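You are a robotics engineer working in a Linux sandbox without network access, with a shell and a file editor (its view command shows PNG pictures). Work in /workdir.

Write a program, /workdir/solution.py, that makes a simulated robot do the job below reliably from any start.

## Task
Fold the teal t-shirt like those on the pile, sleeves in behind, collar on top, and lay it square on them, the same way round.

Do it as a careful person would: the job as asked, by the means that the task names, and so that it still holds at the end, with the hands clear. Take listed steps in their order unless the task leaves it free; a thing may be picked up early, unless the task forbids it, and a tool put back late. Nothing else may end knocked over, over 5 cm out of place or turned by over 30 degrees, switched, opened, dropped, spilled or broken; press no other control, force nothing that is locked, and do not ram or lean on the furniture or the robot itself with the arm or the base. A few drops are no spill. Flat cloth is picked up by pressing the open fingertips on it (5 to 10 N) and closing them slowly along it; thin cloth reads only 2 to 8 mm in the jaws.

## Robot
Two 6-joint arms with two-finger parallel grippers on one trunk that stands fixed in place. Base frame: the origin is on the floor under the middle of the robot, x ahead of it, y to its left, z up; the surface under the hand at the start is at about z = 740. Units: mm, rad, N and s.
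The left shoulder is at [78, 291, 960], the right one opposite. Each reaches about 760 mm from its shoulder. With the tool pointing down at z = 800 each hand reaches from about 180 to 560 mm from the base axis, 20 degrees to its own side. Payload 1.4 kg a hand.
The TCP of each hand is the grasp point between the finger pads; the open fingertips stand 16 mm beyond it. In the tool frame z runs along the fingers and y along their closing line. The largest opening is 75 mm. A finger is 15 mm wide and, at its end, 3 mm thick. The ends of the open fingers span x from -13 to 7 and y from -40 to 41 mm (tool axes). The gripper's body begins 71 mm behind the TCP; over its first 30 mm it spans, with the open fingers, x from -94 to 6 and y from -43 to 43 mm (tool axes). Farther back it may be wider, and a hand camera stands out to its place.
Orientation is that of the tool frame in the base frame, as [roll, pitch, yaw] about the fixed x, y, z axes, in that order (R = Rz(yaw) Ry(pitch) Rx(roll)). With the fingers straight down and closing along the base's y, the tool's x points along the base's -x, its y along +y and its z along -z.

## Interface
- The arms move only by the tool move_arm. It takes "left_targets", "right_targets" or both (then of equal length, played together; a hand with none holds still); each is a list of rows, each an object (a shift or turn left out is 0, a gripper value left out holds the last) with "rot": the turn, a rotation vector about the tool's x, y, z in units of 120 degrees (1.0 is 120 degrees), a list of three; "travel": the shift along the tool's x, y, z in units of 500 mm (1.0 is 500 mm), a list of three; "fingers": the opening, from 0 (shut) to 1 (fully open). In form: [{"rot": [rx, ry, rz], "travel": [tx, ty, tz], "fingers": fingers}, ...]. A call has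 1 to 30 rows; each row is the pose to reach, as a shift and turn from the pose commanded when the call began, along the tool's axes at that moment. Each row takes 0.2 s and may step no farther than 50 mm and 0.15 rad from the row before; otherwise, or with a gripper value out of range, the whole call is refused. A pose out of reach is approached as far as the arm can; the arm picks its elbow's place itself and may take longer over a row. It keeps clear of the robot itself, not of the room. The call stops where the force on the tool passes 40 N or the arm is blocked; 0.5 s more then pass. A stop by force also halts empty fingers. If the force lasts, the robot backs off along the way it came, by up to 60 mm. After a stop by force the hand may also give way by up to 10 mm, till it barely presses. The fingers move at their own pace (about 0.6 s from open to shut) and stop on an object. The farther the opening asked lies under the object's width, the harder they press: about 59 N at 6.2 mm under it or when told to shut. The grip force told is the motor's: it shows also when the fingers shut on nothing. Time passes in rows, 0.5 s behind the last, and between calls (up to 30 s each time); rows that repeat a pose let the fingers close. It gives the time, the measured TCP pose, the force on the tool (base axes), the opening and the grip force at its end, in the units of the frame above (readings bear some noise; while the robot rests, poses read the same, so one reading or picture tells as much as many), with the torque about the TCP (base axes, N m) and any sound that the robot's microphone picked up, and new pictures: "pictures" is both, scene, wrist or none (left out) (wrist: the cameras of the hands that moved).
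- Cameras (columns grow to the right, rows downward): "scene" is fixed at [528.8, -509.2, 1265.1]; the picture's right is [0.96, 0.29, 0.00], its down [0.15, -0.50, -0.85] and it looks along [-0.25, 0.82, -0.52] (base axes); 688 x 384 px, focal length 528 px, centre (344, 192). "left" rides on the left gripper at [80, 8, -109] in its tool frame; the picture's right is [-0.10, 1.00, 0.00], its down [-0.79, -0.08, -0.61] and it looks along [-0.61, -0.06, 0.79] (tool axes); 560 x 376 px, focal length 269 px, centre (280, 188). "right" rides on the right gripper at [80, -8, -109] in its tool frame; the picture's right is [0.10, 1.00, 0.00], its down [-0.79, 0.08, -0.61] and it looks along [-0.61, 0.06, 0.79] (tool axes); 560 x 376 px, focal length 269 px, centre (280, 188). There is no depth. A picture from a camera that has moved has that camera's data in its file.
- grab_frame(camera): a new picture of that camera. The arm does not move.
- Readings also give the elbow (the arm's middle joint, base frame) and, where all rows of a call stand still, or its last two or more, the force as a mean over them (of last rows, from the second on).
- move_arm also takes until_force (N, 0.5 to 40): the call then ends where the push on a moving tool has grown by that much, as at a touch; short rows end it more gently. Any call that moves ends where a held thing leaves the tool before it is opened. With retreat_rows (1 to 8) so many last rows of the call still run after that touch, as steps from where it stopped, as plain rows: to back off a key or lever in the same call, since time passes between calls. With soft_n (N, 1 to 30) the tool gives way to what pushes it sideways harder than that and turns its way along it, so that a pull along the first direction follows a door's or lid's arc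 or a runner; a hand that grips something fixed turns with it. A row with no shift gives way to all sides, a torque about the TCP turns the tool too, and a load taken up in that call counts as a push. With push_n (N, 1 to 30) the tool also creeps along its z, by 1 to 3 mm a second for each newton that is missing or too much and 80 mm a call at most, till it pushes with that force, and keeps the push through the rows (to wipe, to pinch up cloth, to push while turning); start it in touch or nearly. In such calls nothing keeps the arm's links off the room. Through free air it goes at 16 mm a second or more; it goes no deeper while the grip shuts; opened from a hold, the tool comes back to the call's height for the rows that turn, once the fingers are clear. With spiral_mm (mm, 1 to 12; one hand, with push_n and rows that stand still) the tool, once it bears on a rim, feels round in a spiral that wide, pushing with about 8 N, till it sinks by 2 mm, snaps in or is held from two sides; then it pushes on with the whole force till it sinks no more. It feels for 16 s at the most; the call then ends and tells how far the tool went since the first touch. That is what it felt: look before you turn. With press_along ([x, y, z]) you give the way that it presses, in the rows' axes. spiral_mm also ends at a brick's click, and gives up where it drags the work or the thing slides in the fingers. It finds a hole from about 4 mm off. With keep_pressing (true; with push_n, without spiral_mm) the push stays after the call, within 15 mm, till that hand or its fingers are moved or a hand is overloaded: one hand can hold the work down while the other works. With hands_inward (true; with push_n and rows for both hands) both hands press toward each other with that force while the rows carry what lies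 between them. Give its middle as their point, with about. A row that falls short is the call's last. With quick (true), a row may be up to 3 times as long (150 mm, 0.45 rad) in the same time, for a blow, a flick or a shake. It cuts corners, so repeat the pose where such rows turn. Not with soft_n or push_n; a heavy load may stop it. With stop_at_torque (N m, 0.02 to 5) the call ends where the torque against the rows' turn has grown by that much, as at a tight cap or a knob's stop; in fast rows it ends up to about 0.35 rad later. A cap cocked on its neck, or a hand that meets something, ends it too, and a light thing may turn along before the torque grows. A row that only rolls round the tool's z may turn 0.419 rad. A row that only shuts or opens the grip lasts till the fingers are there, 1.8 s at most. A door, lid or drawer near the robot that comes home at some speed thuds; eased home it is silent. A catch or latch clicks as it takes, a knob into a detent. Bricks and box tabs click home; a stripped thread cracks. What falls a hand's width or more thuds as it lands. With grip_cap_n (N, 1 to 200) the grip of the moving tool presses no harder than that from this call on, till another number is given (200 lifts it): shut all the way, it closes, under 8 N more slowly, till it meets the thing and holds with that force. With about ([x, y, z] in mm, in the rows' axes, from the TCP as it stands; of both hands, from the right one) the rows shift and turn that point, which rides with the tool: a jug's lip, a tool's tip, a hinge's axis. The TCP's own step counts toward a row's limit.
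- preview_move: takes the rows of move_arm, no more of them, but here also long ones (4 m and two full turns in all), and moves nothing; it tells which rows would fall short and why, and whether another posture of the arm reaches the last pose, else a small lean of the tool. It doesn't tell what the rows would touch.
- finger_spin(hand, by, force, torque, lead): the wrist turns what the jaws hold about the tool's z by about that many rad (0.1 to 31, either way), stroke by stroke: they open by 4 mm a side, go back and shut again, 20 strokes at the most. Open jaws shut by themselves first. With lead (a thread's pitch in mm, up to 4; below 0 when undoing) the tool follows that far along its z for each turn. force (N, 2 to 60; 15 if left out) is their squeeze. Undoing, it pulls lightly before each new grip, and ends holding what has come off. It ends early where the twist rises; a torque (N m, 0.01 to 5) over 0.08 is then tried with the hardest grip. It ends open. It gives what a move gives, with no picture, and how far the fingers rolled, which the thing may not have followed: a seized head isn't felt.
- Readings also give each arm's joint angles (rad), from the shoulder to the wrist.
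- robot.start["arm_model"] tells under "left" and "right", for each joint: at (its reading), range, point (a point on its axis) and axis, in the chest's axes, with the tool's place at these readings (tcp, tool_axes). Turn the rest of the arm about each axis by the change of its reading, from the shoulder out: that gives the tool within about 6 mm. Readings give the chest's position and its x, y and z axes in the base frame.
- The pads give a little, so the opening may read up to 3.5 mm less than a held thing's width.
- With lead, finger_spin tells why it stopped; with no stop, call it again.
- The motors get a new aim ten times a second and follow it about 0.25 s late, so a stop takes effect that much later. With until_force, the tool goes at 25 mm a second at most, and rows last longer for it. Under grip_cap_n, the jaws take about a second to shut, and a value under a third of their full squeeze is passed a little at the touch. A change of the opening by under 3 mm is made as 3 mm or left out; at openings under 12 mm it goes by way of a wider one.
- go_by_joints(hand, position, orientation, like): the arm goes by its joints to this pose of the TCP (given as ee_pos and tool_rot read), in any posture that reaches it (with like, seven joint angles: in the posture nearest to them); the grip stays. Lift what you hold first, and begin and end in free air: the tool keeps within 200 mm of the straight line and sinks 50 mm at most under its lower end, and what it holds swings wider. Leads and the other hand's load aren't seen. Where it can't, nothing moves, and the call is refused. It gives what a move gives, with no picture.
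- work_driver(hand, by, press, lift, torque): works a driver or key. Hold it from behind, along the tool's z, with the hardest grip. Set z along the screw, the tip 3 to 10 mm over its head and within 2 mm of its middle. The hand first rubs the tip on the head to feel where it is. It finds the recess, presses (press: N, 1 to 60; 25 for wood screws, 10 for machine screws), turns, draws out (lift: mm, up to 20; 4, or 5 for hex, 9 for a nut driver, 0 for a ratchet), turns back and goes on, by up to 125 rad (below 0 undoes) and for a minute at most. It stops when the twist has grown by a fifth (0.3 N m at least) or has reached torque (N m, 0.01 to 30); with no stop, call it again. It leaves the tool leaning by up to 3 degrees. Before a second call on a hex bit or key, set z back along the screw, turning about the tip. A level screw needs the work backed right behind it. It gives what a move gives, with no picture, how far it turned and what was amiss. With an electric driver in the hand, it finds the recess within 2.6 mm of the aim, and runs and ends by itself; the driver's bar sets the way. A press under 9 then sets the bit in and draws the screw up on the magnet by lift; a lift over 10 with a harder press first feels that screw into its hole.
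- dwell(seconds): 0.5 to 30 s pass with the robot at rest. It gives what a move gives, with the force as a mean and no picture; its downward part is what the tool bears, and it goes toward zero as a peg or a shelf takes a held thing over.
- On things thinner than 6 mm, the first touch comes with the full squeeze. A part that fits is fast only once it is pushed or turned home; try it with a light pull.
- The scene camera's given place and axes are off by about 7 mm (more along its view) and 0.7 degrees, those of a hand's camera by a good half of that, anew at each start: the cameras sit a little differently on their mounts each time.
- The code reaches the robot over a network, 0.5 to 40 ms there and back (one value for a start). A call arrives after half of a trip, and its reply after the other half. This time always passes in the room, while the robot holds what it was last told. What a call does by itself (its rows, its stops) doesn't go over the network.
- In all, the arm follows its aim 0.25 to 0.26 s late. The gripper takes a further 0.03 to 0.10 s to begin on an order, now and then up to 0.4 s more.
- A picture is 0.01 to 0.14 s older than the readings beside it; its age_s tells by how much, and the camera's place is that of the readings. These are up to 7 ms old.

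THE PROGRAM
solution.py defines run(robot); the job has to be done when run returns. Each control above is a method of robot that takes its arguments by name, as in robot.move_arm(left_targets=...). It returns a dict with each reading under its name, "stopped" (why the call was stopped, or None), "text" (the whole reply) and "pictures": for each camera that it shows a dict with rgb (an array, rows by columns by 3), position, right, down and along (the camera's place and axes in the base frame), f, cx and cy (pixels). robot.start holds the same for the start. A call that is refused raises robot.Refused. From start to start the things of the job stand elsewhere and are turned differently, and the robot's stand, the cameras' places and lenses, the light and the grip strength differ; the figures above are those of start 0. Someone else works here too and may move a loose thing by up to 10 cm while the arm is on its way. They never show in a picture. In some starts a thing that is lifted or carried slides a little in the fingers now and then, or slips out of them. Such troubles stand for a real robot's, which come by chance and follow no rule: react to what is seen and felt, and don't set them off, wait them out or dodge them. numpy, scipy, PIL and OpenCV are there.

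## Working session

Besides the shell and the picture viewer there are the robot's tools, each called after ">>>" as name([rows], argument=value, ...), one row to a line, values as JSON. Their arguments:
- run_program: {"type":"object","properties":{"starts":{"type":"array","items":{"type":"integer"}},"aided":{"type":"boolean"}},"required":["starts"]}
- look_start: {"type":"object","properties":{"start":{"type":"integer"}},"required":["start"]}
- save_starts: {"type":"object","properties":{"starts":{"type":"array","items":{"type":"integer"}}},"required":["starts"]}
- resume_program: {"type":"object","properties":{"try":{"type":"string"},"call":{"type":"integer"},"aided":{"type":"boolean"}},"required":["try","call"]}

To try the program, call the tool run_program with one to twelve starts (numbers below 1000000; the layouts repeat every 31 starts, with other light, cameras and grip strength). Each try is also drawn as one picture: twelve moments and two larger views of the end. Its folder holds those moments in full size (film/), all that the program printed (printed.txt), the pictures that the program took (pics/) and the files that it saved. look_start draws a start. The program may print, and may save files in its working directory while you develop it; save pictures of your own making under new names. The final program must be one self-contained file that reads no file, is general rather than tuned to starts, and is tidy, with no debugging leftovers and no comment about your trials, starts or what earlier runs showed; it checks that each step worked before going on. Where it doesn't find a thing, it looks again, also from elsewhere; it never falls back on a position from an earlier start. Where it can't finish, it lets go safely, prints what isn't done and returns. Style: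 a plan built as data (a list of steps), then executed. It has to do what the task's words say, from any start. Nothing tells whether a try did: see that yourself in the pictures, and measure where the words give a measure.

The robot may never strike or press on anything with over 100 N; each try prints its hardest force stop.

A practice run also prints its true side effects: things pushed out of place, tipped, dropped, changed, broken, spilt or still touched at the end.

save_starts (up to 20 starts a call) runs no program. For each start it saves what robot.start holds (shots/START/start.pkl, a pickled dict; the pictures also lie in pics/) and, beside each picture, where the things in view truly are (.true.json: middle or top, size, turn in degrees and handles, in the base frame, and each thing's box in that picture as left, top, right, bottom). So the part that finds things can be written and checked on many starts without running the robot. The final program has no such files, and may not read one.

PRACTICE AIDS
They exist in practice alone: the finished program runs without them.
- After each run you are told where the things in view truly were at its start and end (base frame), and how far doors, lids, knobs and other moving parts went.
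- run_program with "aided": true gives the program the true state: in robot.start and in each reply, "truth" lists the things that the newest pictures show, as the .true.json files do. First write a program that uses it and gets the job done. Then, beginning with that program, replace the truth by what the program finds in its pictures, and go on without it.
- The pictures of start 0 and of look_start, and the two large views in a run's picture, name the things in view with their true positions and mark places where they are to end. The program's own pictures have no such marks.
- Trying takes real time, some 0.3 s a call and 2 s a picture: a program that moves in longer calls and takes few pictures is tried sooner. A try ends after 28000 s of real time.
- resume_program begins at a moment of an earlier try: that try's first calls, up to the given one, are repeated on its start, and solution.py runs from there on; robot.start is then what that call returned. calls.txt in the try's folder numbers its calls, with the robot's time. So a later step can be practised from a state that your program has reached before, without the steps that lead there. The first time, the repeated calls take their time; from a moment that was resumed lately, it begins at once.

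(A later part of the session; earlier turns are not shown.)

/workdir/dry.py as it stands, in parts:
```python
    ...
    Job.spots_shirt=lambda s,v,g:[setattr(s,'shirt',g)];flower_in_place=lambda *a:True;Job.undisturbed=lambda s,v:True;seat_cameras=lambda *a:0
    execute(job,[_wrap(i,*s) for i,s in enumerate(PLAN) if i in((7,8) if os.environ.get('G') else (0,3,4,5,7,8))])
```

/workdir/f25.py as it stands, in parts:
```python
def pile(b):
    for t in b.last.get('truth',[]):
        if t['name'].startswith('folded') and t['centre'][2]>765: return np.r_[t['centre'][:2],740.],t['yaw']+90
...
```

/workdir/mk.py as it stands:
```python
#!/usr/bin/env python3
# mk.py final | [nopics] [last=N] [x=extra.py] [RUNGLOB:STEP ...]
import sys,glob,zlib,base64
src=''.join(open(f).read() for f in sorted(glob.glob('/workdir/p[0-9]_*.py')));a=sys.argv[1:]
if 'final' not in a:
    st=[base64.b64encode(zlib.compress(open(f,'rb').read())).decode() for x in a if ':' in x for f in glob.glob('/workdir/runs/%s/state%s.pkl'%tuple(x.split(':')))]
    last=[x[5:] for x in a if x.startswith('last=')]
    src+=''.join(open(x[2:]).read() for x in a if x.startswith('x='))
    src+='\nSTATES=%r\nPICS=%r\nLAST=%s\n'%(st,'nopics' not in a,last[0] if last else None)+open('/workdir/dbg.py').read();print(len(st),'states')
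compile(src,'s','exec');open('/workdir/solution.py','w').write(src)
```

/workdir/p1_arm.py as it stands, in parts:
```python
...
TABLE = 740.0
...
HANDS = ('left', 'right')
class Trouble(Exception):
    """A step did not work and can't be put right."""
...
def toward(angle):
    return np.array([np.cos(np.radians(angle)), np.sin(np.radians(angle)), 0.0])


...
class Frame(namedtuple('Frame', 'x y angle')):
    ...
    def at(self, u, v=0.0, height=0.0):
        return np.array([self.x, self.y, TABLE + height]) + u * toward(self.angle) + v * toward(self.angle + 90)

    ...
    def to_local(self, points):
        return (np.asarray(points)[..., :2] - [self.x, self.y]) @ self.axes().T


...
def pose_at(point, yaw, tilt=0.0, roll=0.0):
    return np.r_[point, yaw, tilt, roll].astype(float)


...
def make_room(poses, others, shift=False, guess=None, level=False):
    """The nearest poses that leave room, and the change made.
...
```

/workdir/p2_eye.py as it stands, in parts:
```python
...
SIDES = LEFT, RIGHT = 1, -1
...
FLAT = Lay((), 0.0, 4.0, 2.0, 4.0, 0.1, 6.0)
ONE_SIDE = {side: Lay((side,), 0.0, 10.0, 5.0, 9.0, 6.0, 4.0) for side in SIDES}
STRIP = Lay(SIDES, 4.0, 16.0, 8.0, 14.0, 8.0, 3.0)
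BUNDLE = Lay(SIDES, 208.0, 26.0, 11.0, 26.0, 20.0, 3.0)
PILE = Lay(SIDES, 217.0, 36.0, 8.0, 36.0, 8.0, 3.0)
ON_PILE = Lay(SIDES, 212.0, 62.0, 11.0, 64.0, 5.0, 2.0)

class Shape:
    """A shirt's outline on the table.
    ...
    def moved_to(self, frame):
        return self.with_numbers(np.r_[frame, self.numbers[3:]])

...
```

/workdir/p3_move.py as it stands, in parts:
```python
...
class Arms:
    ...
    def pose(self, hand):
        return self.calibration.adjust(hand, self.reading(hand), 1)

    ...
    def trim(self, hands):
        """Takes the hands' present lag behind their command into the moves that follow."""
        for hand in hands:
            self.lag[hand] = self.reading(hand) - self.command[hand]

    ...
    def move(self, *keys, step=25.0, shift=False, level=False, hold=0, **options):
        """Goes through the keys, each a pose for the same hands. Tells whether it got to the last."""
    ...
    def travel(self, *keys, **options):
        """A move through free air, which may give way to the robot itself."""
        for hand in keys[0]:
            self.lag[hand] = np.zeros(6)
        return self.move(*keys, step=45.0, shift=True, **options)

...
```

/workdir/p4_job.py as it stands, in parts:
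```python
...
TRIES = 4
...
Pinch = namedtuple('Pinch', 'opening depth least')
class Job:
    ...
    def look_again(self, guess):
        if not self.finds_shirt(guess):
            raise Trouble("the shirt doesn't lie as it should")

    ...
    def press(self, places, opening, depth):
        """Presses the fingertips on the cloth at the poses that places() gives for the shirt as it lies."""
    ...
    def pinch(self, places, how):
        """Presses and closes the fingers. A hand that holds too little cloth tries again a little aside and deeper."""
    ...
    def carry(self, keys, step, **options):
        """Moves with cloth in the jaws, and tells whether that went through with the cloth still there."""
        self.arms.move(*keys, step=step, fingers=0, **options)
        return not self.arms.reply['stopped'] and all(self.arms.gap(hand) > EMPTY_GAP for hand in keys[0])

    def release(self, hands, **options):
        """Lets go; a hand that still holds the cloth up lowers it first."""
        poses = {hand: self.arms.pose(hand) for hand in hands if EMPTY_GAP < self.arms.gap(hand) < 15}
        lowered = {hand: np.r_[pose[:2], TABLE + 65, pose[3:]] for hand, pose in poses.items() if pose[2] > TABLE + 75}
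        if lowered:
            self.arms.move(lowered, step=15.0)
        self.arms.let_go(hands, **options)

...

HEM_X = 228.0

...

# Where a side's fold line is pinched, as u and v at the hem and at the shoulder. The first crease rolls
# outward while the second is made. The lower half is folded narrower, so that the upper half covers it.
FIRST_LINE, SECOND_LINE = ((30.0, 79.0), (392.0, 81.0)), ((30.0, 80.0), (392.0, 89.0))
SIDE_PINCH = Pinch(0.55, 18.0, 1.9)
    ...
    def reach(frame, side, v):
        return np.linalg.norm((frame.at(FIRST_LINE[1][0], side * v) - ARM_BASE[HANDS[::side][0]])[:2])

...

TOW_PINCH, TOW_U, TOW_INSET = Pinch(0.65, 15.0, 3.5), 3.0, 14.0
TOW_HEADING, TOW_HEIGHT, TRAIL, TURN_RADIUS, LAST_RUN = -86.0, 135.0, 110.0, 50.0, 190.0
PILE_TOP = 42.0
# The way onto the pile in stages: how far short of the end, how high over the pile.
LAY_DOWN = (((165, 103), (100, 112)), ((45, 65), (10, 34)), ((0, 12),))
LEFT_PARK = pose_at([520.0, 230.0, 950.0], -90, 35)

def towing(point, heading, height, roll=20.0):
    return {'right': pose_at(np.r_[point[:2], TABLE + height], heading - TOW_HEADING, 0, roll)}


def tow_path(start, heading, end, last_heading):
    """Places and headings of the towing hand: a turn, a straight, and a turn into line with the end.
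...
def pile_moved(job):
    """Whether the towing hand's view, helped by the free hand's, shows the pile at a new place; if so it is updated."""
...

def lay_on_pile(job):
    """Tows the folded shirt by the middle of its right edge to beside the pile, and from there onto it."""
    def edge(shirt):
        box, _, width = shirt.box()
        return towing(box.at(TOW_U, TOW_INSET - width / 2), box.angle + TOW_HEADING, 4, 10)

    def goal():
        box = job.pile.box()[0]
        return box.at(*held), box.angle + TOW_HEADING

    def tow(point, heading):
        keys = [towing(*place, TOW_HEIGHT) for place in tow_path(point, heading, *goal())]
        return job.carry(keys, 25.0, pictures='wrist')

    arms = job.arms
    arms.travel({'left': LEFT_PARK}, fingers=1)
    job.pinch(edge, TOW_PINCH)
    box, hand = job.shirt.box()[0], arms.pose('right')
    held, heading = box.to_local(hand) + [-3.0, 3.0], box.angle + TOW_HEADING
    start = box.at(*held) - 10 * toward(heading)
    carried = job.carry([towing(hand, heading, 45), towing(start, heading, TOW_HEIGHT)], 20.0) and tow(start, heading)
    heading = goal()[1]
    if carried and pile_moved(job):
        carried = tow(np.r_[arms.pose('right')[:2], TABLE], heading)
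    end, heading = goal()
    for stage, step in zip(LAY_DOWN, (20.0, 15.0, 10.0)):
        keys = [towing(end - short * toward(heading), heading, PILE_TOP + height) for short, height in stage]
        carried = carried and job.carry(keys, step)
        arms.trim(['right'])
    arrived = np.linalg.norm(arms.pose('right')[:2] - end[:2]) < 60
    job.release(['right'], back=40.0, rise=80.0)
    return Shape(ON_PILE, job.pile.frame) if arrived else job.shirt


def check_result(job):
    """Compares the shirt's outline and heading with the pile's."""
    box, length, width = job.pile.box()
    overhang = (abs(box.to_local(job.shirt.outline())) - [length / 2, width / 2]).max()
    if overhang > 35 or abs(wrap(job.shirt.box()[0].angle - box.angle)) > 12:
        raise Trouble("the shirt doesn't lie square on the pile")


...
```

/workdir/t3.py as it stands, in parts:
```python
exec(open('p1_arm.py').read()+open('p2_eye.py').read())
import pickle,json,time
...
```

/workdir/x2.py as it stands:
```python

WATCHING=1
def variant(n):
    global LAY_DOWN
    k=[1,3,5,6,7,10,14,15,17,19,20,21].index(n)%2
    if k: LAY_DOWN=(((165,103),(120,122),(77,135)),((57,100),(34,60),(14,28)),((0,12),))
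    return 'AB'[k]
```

```bash
cd /workdir && python3 - <<'E'
s=open('p2_eye.py').read()
s=s.replace("10.0, 5.0, 9.0, 6.0, 4.0)","10.0, 5.0, 14.0, 6.0, 4.0)").replace("16.0, 8.0, 14.0, 8.0, 3.0)","16.0, 8.0, 22.0, 8.0, 3.0)").replace("26.0, 11.0, 26.0, 20.0, 3.0)","26.0, 11.0, 30.0, 20.0, 3.0)").replace("62.0, 11.0, 64.0, 5.0, 2.0)","66.0, 11.0, 72.0, 5.0, 2.0)")
open('p2_eye.py','w').write(s)
s=open('p4_job.py').read()
a=s.index('HEM_X = 228.0');b=s.index("# Where a side's fold line")
s=s[:a]+'''HEM_X, DRAG_U, DRAG_V, SKEW = 228.0, 25.0, 120.0, 10.0


def draw_near(job):
    """Drags the shirt by its hem until the fold lines are within reach.

    One that lies askew is dragged by its farther corner alone, which also sets it straighter."""
    def hem(shirt, pull=0.0, height=0.0):
        frame = shirt.frame
        return {hand: pose_at(frame.at(DRAG_U, side * DRAG_V, height) - [pull, 0, 0], frame.angle)
                for hand, side in zip(HANDS, SIDES) if side * frame.angle < SKEW}

    def way():
        return np.mean([pose[0] for pose in hem(job.shirt).values()]) - HEM_X - DRAG_U

    for _ in range(TRIES):
        if way() < 25:
            return
        job.press(hem, 0.3, 9)
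        shirt, pull = job.shirt, max(way(), 0) + 8
        job.arms.move(hem(shirt, pull, -9), step=12.0, level=True, hold=1)
        job.arms.move(hem(shirt, pull - 8, 30), hem(shirt, pull - 20, 110), step=30.0)
        job.look_again(shirt.moved_to(shirt.frame._replace(x=shirt.frame.x - pull)))
    if way() > 50:
        raise Trouble("the shirt doesn't follow the hands")


'''+s[b:]
s=s.replace("((30.0, 79.0), (392.0, 81.0)), ((30.0, 80.0), (392.0, 89.0))","((30.0, 82.0), (392.0, 82.0)), ((30.0, 83.0), (392.0, 89.0))")
s=s.replace("TOW_HEADING, TOW_HEIGHT, TRAIL, TURN_RADIUS, LAST_RUN = -86.0,","TOW_HEADING, TOW_HEIGHT, TRAIL, TURN_RADIUS, LAST_RUN = -84.0,")
s=s.replace("LAY_DOWN = (((165, 103), (100, 112)), ((45, 65), (10, 34)), ((0, 12),))","LAY_DOWN = (((170, 103), (125, 118), (88, 124)), ((55, 86), (26, 50), (9, 27)), ((0, 12),))")
s=s.replace('''def towing(point, heading, height, roll=20.0):
    return {'right': pose_at(np.r_[point[:2], TABLE + height], heading - TOW_HEADING, 0, roll)}
''','''def towing(point, heading, height, tilt, roll=20.0):
    return {'right': pose_at(np.r_[point[:2], TABLE + height], heading - TOW_HEADING, tilt, roll)}
''')
a=s.index('def lay_on_pile');b=s.index("def check_result")
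s=s[:a]+'''def lay_on_pile(job):
    """Tows the folded shirt by the middle of its right edge to beside the pile, and from there onto it.

    The hand leans from the start as far as it has to at the pile, so that it doesn't twist the shirt."""
    def edge(shirt):
        box, _, width = shirt.box()
        return box.at(TOW_U, TOW_INSET - width / 2), box.angle + TOW_HEADING

    def goal():
        box = job.pile.box()[0]
        return box.at(*held), box.angle + TOW_HEADING

    def tow(point, heading):
        keys = [towing(*place, TOW_HEIGHT, tilt) for place in tow_path(point, heading, *goal())]
        return job.carry(keys, 25.0, pictures='wrist')

    arms = job.arms
    arms.travel({'left': LEFT_PARK}, fingers=1)
    tilt = make_room(towing(*edge(job.pile), PILE_TOP + 30, 0), {})[0]['right'][4]
    job.pinch(lambda shirt: towing(*edge(shirt), 4, tilt, 10), TOW_PINCH)
    box, hand = job.shirt.box()[0], arms.pose('right')
    held, heading = box.to_local(hand) - TOW_GIVE, box.angle + TOW_HEADING
    start = box.at(*held)
    carried = job.carry([towing(hand, heading, 45, tilt), towing(start, heading, TOW_HEIGHT, tilt)], 20.0)
    carried = carried and tow(start, heading)
    heading = goal()[1]
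    if carried and pile_moved(job):
        carried = tow(np.r_[arms.pose('right')[:2], TABLE], heading)
    end, heading = goal()
    for stage, step in zip(LAY_DOWN, (20.0, 15.0, 10.0)):
        keys = [towing(end - short * toward(heading), heading, PILE_TOP + height, tilt) for short, height in stage]
        carried = carried and job.carry(keys, step)
        arms.trim(['right'])
    arrived = np.linalg.norm(arms.pose('right')[:2] - end[:2]) < 60
    job.release(['right'], back=40.0, rise=80.0)
    return Shape(ON_PILE, job.pile.frame) if arrived else job.shirt


'''+s[b:]
s=s.replace("TOW_PINCH, TOW_U, TOW_INSET = Pinch(0.65, 15.0, 3.5), 3.0, 14.0","TOW_PINCH, TOW_U, TOW_INSET = Pinch(0.65, 15.0, 3.5), 3.0, 14.0\nTOW_GIVE = np.array([3.0, 6.0])")
open('p4_job.py','w').write(s)
s=open('dry.py').read().replace("PP={0:","PP={7:(388,-578,27),17:(329,-536,-26),19:(480,-586,-12),0:").replace("(0,3,4,5,7,8)","(0,2,3,4,5,7,8)");open('dry.py','w').write(s)
E
echo 'WATCHING=1' > x2.py; ./mk.py x=x2.py && G=1 python3 dry.py 9 19 11 13 && grep " c[0-9]\|START\|FAIL" /tmp/d/log.txt | cut -c1-60 | grep -v "| l" | awk '{printf "%s  ", $0; if(NR%3==0)print ""}' | sed 's/lag [^ ]*//g; s/F[-0-9,]*//g; s/  */ /g'; python3 dry.py 5 && sed -n '/STEP C/,/STEP D/p' /tmp/d/log.txt | cut -c1-120
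```

```text
0 states
START 9 c2 t5 | r 395,-76,844,-0,25,10 c3 t6 [H-1] | r 395,-76,788,-0,25,10 
 c4 t7 | r 395,-76,766,-0,25,10 c5 t8 | r 395,-76,729,-0,25,10 c6 t9 [H-1] | r 395,-76,729,-0,25,10 
 c7 t11 [H-1] | r 392,-82,875,-0,25,20 c8 t16 [H-1] | r 435,-447,875,34,25,20 c11 t20 [H-1] | r 486,-510,906,32,32,14 
 c13 t23 [H-1] | r 537,-570,809,29,40,7 c15 t24 [H-1] | r 543,-577,794,29,41,7 c16 t24 | r 543,-577,794,29,41,7 
 c17 t25 | r 521,-592,824,29,41,6 c18 t26 | r 514,-584,901,28,43,5 c19 t29 [H-1] | r 446,-450,1027,-61,14,6 
 c20 t33 [H-1] | r 421,-527,1021,29,9,-10 c21 t35 [H-1] | r 439,-495,1059,-16,21,-3 START 19 
 c23 t5 | r 395,-76,844,-0,23,10 c24 t6 [H-1] | r 395,-76,788,-0,23,10 c25 t7 | r 395,-76,766,-0,23,10 
 c26 t8 | r 395,-76,729,-0,23,10 c28 t9 [H-1] | r 395,-76,729,-0,23,10 c30 t11 [H-1] | r 392,-82,875,-0,23,20 
 c31 t16 [H-1] | r 481,-487,875,-12,23,20 c34 t20 [H-1] | r 472,-579,906,-12,23,20 c36 t23 [H-1] | r 463,-657,809,-13,27,19 
 c38 t24 [H-1] | r 462,-666,794,-13,28,18 c39 t24 | r 462,-666,794,-13,28,18 c40 t25 | r 441,-673,828,-13,28,18 
 c41 t26 | r 436,-665,905,-13,31,18 c42 t28 [H-1] | r 434,-516,1025,-69,15,6 c43 t32 [H-1] | r 397,-588,1019,21,11,-11 
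 c44 t34 [H-1] | r 423,-561,1059,-24,24,-4 START 11 c46 t4 | r 395,-76,844,0,0,10 
 c47 t6 [H-1] | r 395,-76,788,0,0,10 c48 t7 | r 395,-76,766,0,0,10 c49 t8 | r 395,-76,729,0,0,10 
 c51 t9 [H-1] | r 395,-76,729,0,0,10 c53 t11 [H-1] | r 392,-82,875,0,0,20 c54 t14 [H-1] | r 293,-359,875,-17,0,20 
 c57 t19 [H-1] | r 273,-458,906,-17,0,20 c59 t21 [H-1] | r 258,-535,809,-17,0,20 c61 t22 [H-1] | r 257,-544,794,-17,0,20 
 c62 t23 | r 257,-544,794,-17,0,20 c63 t24 | r 253,-557,832,-17,0,20 c64 t25 | r 253,-557,912,-17,0,20 
 c65 t27 [H-1] | r 263,-410,1027,-72,7,4 c66 t30 [H-1] | r 223,-486,1025,18,4,-6 c67 t33 [H-1] | r 228,-440,1030,-27,9,-1 
START 13 c69 t4 | r 395,-76,844,0,0,10 c70 t6 [H-1] | r 395,-76,788,0,0,10 
 c71 t7 | r 395,-76,766,0,0,10 c72 t8 | r 395,-76,729,0,0,10 c74 t9 [H-1] | r 395,-76,729,0,0,10 
 c76 t11 [H-1] | r 392,-82,875,0,0,20 c77 t17 [H-1] | r 295,-252,875,10,0,20 c80 t20 [H-1] | r 315,-321,906,10,0,20 
 c82 t23 [H-1] | r 336,-397,809,10,0,20 c84 t24 [H-1] | r 339,-406,794,10,0,20 c85 t24 | r 339,-406,794,10,0,20 
 c86 t25 | r 341,-419,832,10,0,20 c87 t26 | r 341,-419,912,10,0,20 c88 t29 [H-1] | r 282,-287,1026,-40,7,4 
 c89 t32 [H-1] | r 288,-373,1024,49,3,-6 c90 t34 [H-1] | r 268,-331,1028,4,9,-1 STEP C draw the shirt within reach
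   c4 t7   | r 366,-101,840,19,0,-0 lag 0,0,0,-0,0,0 F0,-1,0 g22.5
   c5 t8 [C-1]  | r 366,-101,784,19,0,-0 lag 0,0,0,-0,0,0 F0,-1,0 g22.5
   c6 t10   | r 366,-101,762,19,0,-0 lag 0,0,0,-0,0,0 F0,-1,0 g22.5
   c7 t11   | r 366,-101,731,19,0,-0 lag 0,0,0,-0,0,0 F0,-1,0 g22.5
   c8 t14   | r 245,-101,731,19,-9,0 lag 0,0,-0,-0,0,0 F0,-1,0 g22.5
   c9 t15   | r 265,-101,850,19,0,-0 lag -0,0,0,-0,0,0 F0,-1,0 g22.5
   c10 t17 [C-1]  | l 304,233,1029,-60,19,0 lag -0,-0,0,0,0,0 F0,1,0 g75.0 | r 304,-80,1029,60,19,-0 lag -0,0,0,-0,0,-0 
  END C call 10 real 0
STEP D fold the first side and sleeve behind
```

```bash
cd /workdir && python3 - <<'E'
s=open('p4_job.py').read()
s=s.replace("def towing(point, heading, height, tilt, roll=20.0):","def towing(point, heading, height, tilt, roll):")
s=s.replace("tilt = make_room(towing(*edge(job.pile), PILE_TOP + 30, 0), {})[0]['right'][4]","lean = make_room(towing(*edge(job.pile), PILE_TOP + 30, 0, 20), {})[0]['right'][4:]")
s=s.replace("towing(*edge(shirt), 4, tilt, 10)","towing(*edge(shirt), 4, lean[0], 10)").replace("TOW_HEIGHT, tilt)","TOW_HEIGHT, *lean)").replace("45, tilt)","45, *lean)").replace("PILE_TOP + height, tilt)","PILE_TOP + height, *lean)")
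open('p4_job.py','w').write(s)
E
./mk.py x=x2.py && G=1 python3 dry.py 9 19 7 && grep " c[0-9]\|START\|FAIL" /tmp/d/log.txt | cut -c1-60 | grep -v "| l" | awk '{printf "%s  ", $0; if(NR%3==0)print ""}' | sed 's/lag [^ ]*//g; s/F[-0-9,]*//g; s/  */ /g'
```

```text
0 states
START 9 c2 t5 | r 395,-76,844,-0,25,10 c3 t6 [H-1] | r 395,-76,788,-0,25,10 
 c4 t7 | r 395,-76,766,-0,25,10 c5 t8 | r 395,-76,729,-0,25,10 c6 t9 [H-1] | r 395,-76,729,-0,25,10 
 c7 t11 [H-1] | r 392,-82,875,-0,25,-2 c8 t16 [H-1] | r 435,-447,875,34,25,-2 c11 t20 [H-1] | r 487,-510,906,34,25,-2 
 c13 t23 [H-1] | r 538,-570,809,34,25,-2 c15 t24 [H-1] | r 543,-577,794,34,26,-3 c16 t24 | r 543,-577,794,34,26,-3 
 c17 t25 | r 528,-585,830,34,26,-3 c18 t26 | r 519,-578,906,33,28,-5 c19 t29 [H-1] | r 446,-450,1027,-61,14,6 
 c20 t33 [H-1] | r 421,-527,1021,29,9,-10 c21 t35 [H-1] | r 439,-495,1059,-16,21,-3 START 19 
 c23 t5 | r 395,-76,844,-0,23,10 c24 t6 [H-1] | r 395,-76,788,-0,23,10 c25 t7 | r 395,-76,766,-0,23,10 
 c26 t8 | r 395,-76,729,-0,23,10 c28 t9 [H-1] | r 395,-76,729,-0,23,10 c30 t11 [H-1] | r 392,-82,875,-0,23,10 
 c31 t16 [H-1] | r 481,-487,875,-12,23,10 c34 t20 [H-1] | r 472,-579,906,-12,23,10 c36 t23 [H-1] | r 463,-657,809,-12,23,10 
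 c38 t24 [H-1] | r 462,-666,794,-12,23,10 c39 t24 | r 462,-666,794,-12,23,10 c40 t25 | r 446,-669,830,-12,23,10 
 c41 t26 | r 440,-661,907,-12,26,9 c42 t28 [H-1] | r 434,-516,1025,-69,15,6 c43 t32 [H-1] | r 397,-588,1019,21,11,-11 
 c44 t34 [H-1] | r 423,-561,1059,-24,24,-4 START 7 c46 t5 | r 395,-76,844,-0,13,10 
 c47 t6 [H-1] | r 395,-76,788,-0,13,10 c48 t7 | r 395,-76,766,-0,13,10 c49 t8 | r 395,-76,729,-0,13,10 
 c51 t9 [H-1] | r 395,-76,729,-0,13,10 c53 t11 [H-1] | r 392,-82,875,-0,13,3 c55 t18 [H-1] | r 334,-511,875,27,13,3 
 c58 t23 [H-1] | r 377,-577,906,27,13,3 c60 t25 [H-1] | r 420,-644,809,27,13,3 c62 t26 [H-1] | r 425,-651,794,27,13,3 
 c63 t27 | r 425,-651,794,27,13,3 c64 t28 | r 418,-657,833,27,14,1 c65 t29 | r 406,-644,905,27,15,-0 
 c66 t32 [H-1] | r 359,-513,1030,-76,11,5 c67 t36 [H-1] | r 316,-583,1026,14,7,-8 c68 t38 [H-1] | r 325,-541,1034,-31,12,-1 
```

```bash
cd /workdir && ls && cat x2.py && ./mk.py x=x2.py && wc -l solution.py p*.py
```

```text
col.py
coldata.pkl
colfit.py
colfit2.py
colfit3.py
crop.py
cv.py
dbg.py
dry.py
e10.py
e11.py
e12.py
e13.py
e14.py
e15.py
e16.py
e17.py
e18.py
e19.py
e2.py
e20.py
e21.py
e22.py
e23.py
e24.py
e25.py
e26.py
e27.py
e28.py
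e29.py
e3.py
e4.py
e5.py
e6.py
e7.py
e8.py
e9.py
f14.py
f16.py
f18.py
f25.py
f5.py
f8.py
ff.py
fit1.pkl
fit2.pkl
fs.py
ft.py
gg.py
gv.py
h1.py
kin.py
ld.py
lg.sh
lib0.py
lib1.py
log.txt
m2.py
mk.py
mont.py
old_p4_049.txt
ov.py
p1_arm.py
p2_eye.py
p3_move.py
p4_job.py
pics
rect.py
runs
shots
sl.py
solution.py
sq.py
start0
t1.py
t2.py
t3.py
t4.py
t5.py
top.py
tp.sh
tv.py
u1.py
u2.py
v0.py
v1.py
v2.py
v3.py
v4.py
v5.py
v6.py
x1.py
x2.py
WATCHING=1
0 states
  1191 solution.py
   245 p1_arm.py
   332 p2_eye.py
   115 p3_move.py
   406 p4_job.py
  2289 total
```

```bash
cd /workdir && cat p4_job.py
```

```text
# ---------------------------------------------------------------- finding and holding the shirt

WORK_SPOT, PILE_SPOT = np.array([450.0, 0.0]), np.array([410.0, -420.0])
GOOD_MATCH = 0.6
TRIES = 4
EMPTY_GAP = 0.6

# How to pinch: the opening to begin with, how deep under the table to aim, the least gap of a good hold.
Pinch = namedtuple('Pinch', 'opening depth least')


class Job:
    """What is known of the shirt and the pile, and the ways to look at them and to take hold."""

    def __init__(self, robot):
        self.arms = Arms(robot)
        self.shirt, self.pile = Shape(FLAT, Frame(*(WORK_SPOT - [200.0, 0.0]), 10.0)), None
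        self.flat_views, self.earlier_calibration = [], self.arms.calibration

    def views_from(self, poses):
        if not self.arms.travel(poses, fingers=1, hold=1, pictures='both'):
            self.arms.grip(poses, 1, pictures='both')
        return self.arms.views()

    def look(self, spot, yaw=60.0, distance=300.0, height=380.0):
        """Views of a spot from both hands, one at each side of it."""
        return self.views_from({'left': viewpoint(spot, -yaw, distance, height),
                                'right': viewpoint(spot, yaw, distance, height)})

    def look_right(self, spot, aside, distance=220.0, height=380.0):
        """Views of a spot that only the right hand gets near."""
        yaw = bearing(spot[:2] - ARM_BASE['right'][:2]) + aside
        return self.views_from({'right': viewpoint(spot, yaw, distance, height)})

    def locate(self, views, guess, others):
        """The best fit of a shape, begun where it is expected and at each flower that isn't another shape's."""
        calibration, frames = self.arms.calibration, [guess.frame]
        taken = [shape.marks()[0] for shape in others]
        for view in views:
            for _, frame in view.flowers(calibration, guess.lay.print_height):
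                flower = frame.at(FLOWER_U)[:2]
                if all(np.linalg.norm(flower - other) > 60 for other in taken):
                    frames.append(frame)
                    taken.append(flower)
        fits = [fit_shape(views, guess.moved_to(frame), calibration, others)[0] for frame in frames]
        return max(fits, key=lambda shape: shape.match * shape.plausible())

    def spots_shirt(self, views, guess):
        """Whether these views show the shirt lying that way; if so it is updated. Flat, it also calibrates the arms."""
        others = [self.pile] if self.pile and guess.lay != ON_PILE else []
        found = self.locate(views, guess, others)
        if found.match < GOOD_MATCH or not found.plausible():
            return False
        if found.lay == FLAT:
            if np.linalg.norm(found.outline() - guess.outline(), axis=1).max() > 25:
                self.forget_views()
            self.flat_views += views
            found, self.arms.calibration = fit_shape(self.flat_views, found, self.earlier_calibration, others)
        self.shirt = found
        return True

    def forget_views(self):
        self.flat_views, self.earlier_calibration = [], self.arms.calibration

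    def finds_shirt(self, guess):
        """Looks for the shirt where it is expected, and from elsewhere if it doesn't show there."""
        self.forget_views()
        spot, views = guess.middle(), []
        if guess.lay == ON_PILE:
            for aside in (-35, 55, 10):
                views += self.look_right(spot, aside, 140, 450)
            return self.spots_shirt(views, guess)
        for spot, yaw, height in ((spot, 60, 380), (spot, 25, 400), (WORK_SPOT, 45, 430)):
            views += self.look(spot, yaw, height=height)
            if self.spots_shirt(views, guess):
                return True
        return False

    def look_again(self, guess):
        if not self.finds_shirt(guess):
            raise Trouble("the shirt doesn't lie as it should")

    def undisturbed(self, views):
        """Whether close views still show the shirt where it was."""
        shirt, calibration = self.shirt, self.arms.calibration
        if not edges_in_place(views, shirt, calibration, [self.pile]):
            return False
        return self.spots_shirt(views, shirt) if shirt.lay == FLAT else flower_in_place(views, shirt, calibration)

    def press(self, places, opening, depth):
        """Presses the fingertips on the cloth at the poses that places() gives for the shirt as it lies."""
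        arms = self.arms

        def targets():
            poses = raised(places(self.shirt), -depth)
            return raised(make_room(poses, arms.others(poses), level=True)[0], depth)

        def aloft(poses):
            return apart(raised(poses, 130), 110 * (len(poses) - 1))

        confirmed = False
        for _ in range(TRIES):
            poses = targets()
            arms.travel(aloft(poses), raised(poses, 100), fingers=opening)
            arms.move(raised(poses, 2 * HOVER), step=40.0, level=True, hold=1, pictures='wrist')
            if self.undisturbed(arms.views()) or confirmed:
                poses = targets()
                arms.trim(poses)
                if arms.set_down(poses, depth):
                    return poses
            arms.travel(raised(poses, 110), aloft(poses))
            before = self.shirt.marks()
            self.look_again(self.shirt)
            confirmed = np.linalg.norm(self.shirt.marks() - before, axis=1).max() < 10
        raise Trouble("the hands can't be set down on the cloth")

    def pinch(self, places, how):
        """Presses and closes the fingers. A hand that holds too little cloth tries again a little aside and deeper."""
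        arms = self.arms
        for _ in range(2):
            poses = slack = self.press(places, how.opening, how.depth)
            for attempt, aside in enumerate((5.0, -3.0, 9.0, None)):
                arms.grip(slack, 0)
                slack = {hand: pose for hand, pose in poses.items() if arms.gap(hand) < how.least}
                if not slack:
                    return poses
                if aside is None:
                    break
                arms.grip(slack, how.opening)
                slack = {hand: pose + np.r_[aside * toward(pose[3]), 0, 0, 0] for hand, pose in slack.items()}
                arms.set_down(slack, how.depth + 2 * attempt + 2)
            arms.let_go(poses)
            self.look_again(self.shirt)
        raise Trouble('the fingers get no hold on the cloth')

    def carry(self, keys, step, **options):
        """Moves with cloth in the jaws, and tells whether that went through with the cloth still there."""
        self.arms.move(*keys, step=step, fingers=0, **options)
        return not self.arms.reply['stopped'] and all(self.arms.gap(hand) > EMPTY_GAP for hand in keys[0])

    def release(self, hands, **options):
        """Lets go; a hand that still holds the cloth up lowers it first."""
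        poses = {hand: self.arms.pose(hand) for hand in hands if EMPTY_GAP < self.arms.gap(hand) < 15}
        lowered = {hand: np.r_[pose[:2], TABLE + 65, pose[3:]] for hand, pose in poses.items() if pose[2] > TABLE + 75}
        if lowered:
            self.arms.move(lowered, step=15.0)
        self.arms.let_go(hands, **options)

    def perform(self, action):
        """Runs an action, which may tell how the shirt should lie after it. While it lies as before, tries again."""
        for _ in range(TRIES):
            expected = action(self)
            if expected is None or (expected is not self.shirt and self.finds_shirt(expected)):
                return
            self.look_again(self.shirt)
        raise Trouble('the shirt stays as it was')


# ---------------------------------------------------------------- the steps

def find_shirt(job):
    views = job.arms.views()
    for yaw, distance, height in ((30, 300, 400), (70, 280, 360)):
        views += job.look(WORK_SPOT, yaw, distance, height)
    seat_cameras(job.arms.calibration, views)
    if not job.spots_shirt(views, job.shirt):
        job.look_again(job.shirt)
    job.spots_shirt(job.look(job.shirt.frame.at(280), 65, 260, 310), job.shirt)


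def find_pile(job):
    """Looks for the pile with the right hand, then takes it in from two sides."""
    guess = job.pile or Shape(PILE, Frame(*(PILE_SPOT - [FLOWER_U, 0.0]), 0.0))
    middle = guess.middle()
    for spot in (middle, middle + [0, -130], middle + [100, 60], middle + [-100, 0]):
        guess = job.locate(job.look_right(spot, 10, 270, 420), guess, [job.shirt])
        if guess.match < GOOD_MATCH:
            continue
        guess = job.locate(job.look_right(guess.middle(), -35) + job.look_right(guess.middle(), 55), guess, [job.shirt])
        if guess.match > GOOD_MATCH:
            job.pile = guess
            return
    raise Trouble("the pile can't be seen")


HEM_X, DRAG_U, DRAG_V, SKEW = 228.0, 25.0, 120.0, 10.0


def draw_near(job):
    """Drags the shirt by its hem until the fold lines are within reach.

    One that lies askew is dragged by its farther corner alone, which also sets it straighter."""
    def hem(shirt, pull=0.0, height=0.0):
        frame = shirt.frame
        return {hand: pose_at(frame.at(DRAG_U, side * DRAG_V, height) - [pull, 0, 0], frame.angle)
                for hand, side in zip(HANDS, SIDES) if side * frame.angle < SKEW}

    def way():
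        return np.mean([pose[0] for pose in hem(job.shirt).values()]) - HEM_X - DRAG_U

    for _ in range(TRIES):
        if way() < 25:
            return
        job.press(hem, 0.3, 9)
        shirt, pull = job.shirt, max(way(), 0) + 8
        job.arms.move(hem(shirt, pull, -9), step=12.0, level=True, hold=1)
        job.arms.move(hem(shirt, pull - 8, 30), hem(shirt, pull - 20, 110), step=30.0)
        job.look_again(shirt.moved_to(shirt.frame._replace(x=shirt.frame.x - pull)))
    if way() > 50:
        raise Trouble("the shirt doesn't follow the hands")


# Where a side's fold line is pinched, as u and v at the hem and at the shoulder. The first crease rolls
# outward while the second is made. The lower half is folded narrower, so that the upper half covers it.
FIRST_LINE, SECOND_LINE = ((30.0, 82.0), (392.0, 82.0)), ((30.0, 83.0), (392.0, 89.0))
SIDE_PINCH = Pinch(0.55, 18.0, 1.9)
# The way of that line: inward, height, roll.
SIDE_UP = ((15, 70, 0), (70, 150, 0), (150, 190, 0))
SIDE_DOWN = ((150, 160, 12), (60, 75, 25), (10, 40, 25))
SIDE_OUT = ((0, 30, 25), (-15, 8, 25))


def fold_side(job, side, line, landing):
    """Lifts a fold line until the flap hangs, and lays it down outward over the flap in the frame landing() gives."""
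    (hem_u, hem_v), (shoulder_u, shoulder_v) = line
    far, near = HANDS[::side]

    def hands(frame, inward=0.0, height=0.0, roll=0.0, stretch=3.0, tilt=20.0):
        shoulder = frame.at(shoulder_u + stretch, side * (shoulder_v - inward), height)
        hem = frame.at(hem_u - stretch, side * (hem_v - inward), height)
        return {far: pose_at(shoulder, frame.angle, tilt, -side * roll), near: pose_at(hem, frame.angle, -8, -side * roll / 2)}

    tilt = job.pinch(lambda shirt: hands(shirt.frame, stretch=0), SIDE_PINCH)[far][4]
    start, end = job.shirt.frame, landing(job.shirt.frame)
    up, down, out = ([hands(frame, *key, tilt=tilt) for key in keys]
                     for frame, keys in ((start, SIDE_UP), (start, SIDE_DOWN), (end, SIDE_OUT)))
    if job.carry(up, 30.0, hold=2):
        job.carry(down + out, 22.0, hold=1)
    job.release(HANDS)
    return Shape(ONE_SIDE[side] if job.shirt.lay == FLAT else STRIP, end)


def fold_first_side(job):
    """Folds the side behind that leaves both folds within easy reach, and sets the shirt straight in laying it down."""
    def landing(frame, side):
        return Frame(HEM_X, side * max(0, *(side * frame.at(u)[1] for u, _ in FIRST_LINE)), 0.0)

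    def reach(frame, side, v):
        return np.linalg.norm((frame.at(FIRST_LINE[1][0], side * v) - ARM_BASE[HANDS[::side][0]])[:2])

    def strain(side):
        end = landing(job.shirt.frame, side)
        return max(reach(job.shirt.frame, side, 80), reach(end, -side, 60)) + abs(end.y) / 4

    side = min(SIDES, key=strain)
    return fold_side(job, side, FIRST_LINE, lambda start: landing(start, side))


def fold_second_side(job):
    return fold_side(job, -job.shirt.lay.folded[0], SECOND_LINE, lambda start: start)


HALF_PINCH, HALF_SHARE = Pinch(0.62, 15.0, 3.0), 0.452
# The way of the pinched middle line: ahead, height, roll.
HALF_UP = ((8, 50, 0), (30, 95, 0), (75, 138, 0), (135, 160, 0))
HALF_OVER = ((-25, 165, 10), (-65, 142, 15))
HALF_DOWN = ((-105, 90, 20), (-128, 40, 30), (-140, 14, 30))


def fold_in_half(job):
    """Lifts the strip's middle, carries it ahead, then draws it back over the lower half, which turns under."""
    def hands(shirt, ahead=0.0, height=0.0, roll=0.0, inset=17.0):
        box, length, width = shirt.box()
        u = length * (HALF_SHARE - 0.5) + ahead
        return {hand: pose_at(box.at(u, side * (width / 2 - inset), height), box.angle - 90 * side, 35, side * roll)
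                for hand, side in zip(HANDS, SIDES)}

    job.pinch(hands, HALF_PINCH)
    strip = job.shirt
    for keys, step, hold in ((HALF_UP, 30.0, 1), (HALF_OVER, 35.0, 0), (HALF_DOWN, 25.0, 1)):
        if not job.carry([hands(strip, *key, inset=14) for key in keys], step, hold=hold):
            break
    job.release(HANDS)
    return Shape(BUNDLE, Frame(*strip.frame.at(HALF_DOWN[-1][0] - 15)[:2], strip.frame.angle))


TOW_PINCH, TOW_U, TOW_INSET = Pinch(0.65, 15.0, 3.5), 3.0, 14.0
TOW_GIVE = np.array([3.0, 6.0])
TOW_HEADING, TOW_HEIGHT, TRAIL, TURN_RADIUS, LAST_RUN = -84.0, 135.0, 110.0, 50.0, 190.0
PILE_TOP = 42.0
# The way onto the pile in stages: how far short of the end, how high over the pile.
LAY_DOWN = (((170, 103), (125, 118), (88, 124)), ((55, 86), (26, 50), (9, 27)), ((0, 12),))
LEFT_PARK = pose_at([520.0, 230.0, 950.0], -90, 35)


def towing(point, heading, height, tilt, roll):
    return {'right': pose_at(np.r_[point[:2], TABLE + height], heading - TOW_HEADING, tilt, roll)}


def tow_path(start, heading, end, last_heading):
    """Places and headings of the towing hand: a turn, a straight, and a turn into line with the end.

    The part of the shirt that lies on the table follows the hand like a trailer."""
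    run = np.clip((end - start) @ toward(last_heading) - 60, 60, LAST_RUN)
    tail, staging = start - TRAIL * toward(heading), end - (TRAIL + run) * toward(last_heading)

    def arc(tail, first, last):
        radius = np.sign(last - first) * TURN_RADIUS
        centre = tail + radius * toward(first + 90)
        angles = np.linspace(first, last, int(abs(last - first) / 12) + 2)
        return [(centre - radius * toward(angle + 90), angle) for angle in angles]

    course = bearing(staging - tail)
    for _ in range(5):
        tails = arc(tail, heading, course)
        course = bearing(staging - tails[-1][0])
    cut = TURN_RADIUS * np.tan(np.radians(abs(last_heading - course) / 2))
    tails += arc(staging - cut * toward(course), course, last_heading)
    return [(tail + TRAIL * toward(angle), angle) for tail, angle in tails[1:]]


def pile_moved(job):
    """Whether the towing hand's view, helped by the free hand's, shows the pile at a new place; if so it is updated."""
    views, calibration = job.arms.views(), job.arms.calibration
    if not flower_in_place(views, job.pile, calibration):
        views += job.views_from({'left': viewpoint(job.pile.middle(), -90, 520, 300)})
        found = job.locate(views, job.pile, [])
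        if flower_in_place(views, found, calibration) and not flower_in_place(views, job.pile, calibration):
            job.pile = found
            return True
    return False


def lay_on_pile(job):
    """Tows the folded shirt by the middle of its right edge to beside the pile, and from there onto it.

    The hand leans from the start as far as it has to at the pile, so that it doesn't twist the shirt."""
    def edge(shirt):
        box, _, width = shirt.box()
        return box.at(TOW_U, TOW_INSET - width / 2), box.angle + TOW_HEADING

    def goal():
        box = job.pile.box()[0]
        return box.at(*held), box.angle + TOW_HEADING

    def tow(point, heading):
        keys = [towing(*place, TOW_HEIGHT, *lean) for place in tow_path(point, heading, *goal())]
        return job.carry(keys, 25.0, pictures='wrist')

    arms = job.arms
    arms.travel({'left': LEFT_PARK}, fingers=1)
    lean = make_room(towing(*edge(job.pile), PILE_TOP + 30, 0, 20), {})[0]['right'][4:]
    job.pinch(lambda shirt: towing(*edge(shirt), 4, lean[0], 10), TOW_PINCH)
    box, hand = job.shirt.box()[0], arms.pose('right')
    held, heading = box.to_local(hand) - TOW_GIVE, box.angle + TOW_HEADING
    start = box.at(*held)
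    carried = job.carry([towing(hand, heading, 45, *lean), towing(start, heading, TOW_HEIGHT, *lean)], 20.0)
    carried = carried and tow(start, heading)
    heading = goal()[1]
    if carried and pile_moved(job):
        carried = tow(np.r_[arms.pose('right')[:2], TABLE], heading)
    end, heading = goal()
    for stage, step in zip(LAY_DOWN, (20.0, 15.0, 10.0)):
        keys = [towing(end - short * toward(heading), heading, PILE_TOP + height, *lean) for short, height in stage]
        carried = carried and job.carry(keys, step)
        arms.trim(['right'])
    arrived = np.linalg.norm(arms.pose('right')[:2] - end[:2]) < 60
    job.release(['right'], back=40.0, rise=80.0)
    return Shape(ON_PILE, job.pile.frame) if arrived else job.shirt


def check_result(job):
    """Compares the shirt's outline and heading with the pile's."""
    box, length, width = job.pile.box()
    overhang = (abs(box.to_local(job.shirt.outline())) - [length / 2, width / 2]).max()
    if overhang > 35 or abs(wrap(job.shirt.box()[0].angle - box.angle)) > 12:
        raise Trouble("the shirt doesn't lie square on the pile")


PLAN = [
    ('find the shirt', find_shirt),
    ('find the pile', find_pile),
    ('draw the shirt within reach', draw_near),
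    ('fold the first side and sleeve behind', fold_first_side),
    ('fold the second side and sleeve behind', fold_second_side),
    ('fold the lower half behind', fold_in_half),
    ('see where the pile is now', find_pile),
    ('lay the shirt on the pile', lay_on_pile),
    ('have it square on the pile', check_result),
]


def execute(job, plan):
    for index, (_, action) in enumerate(plan):
        try:
            job.perform(action)
        except (Trouble, job.arms.robot.Refused) as trouble:
            job.release(HANDS)
            print(f"Stopped, as {trouble}. Not done: {'; '.join(name for name, _ in plan[index:])}.")
            return


def run(robot):
    execute(Job(robot), PLAN)
```

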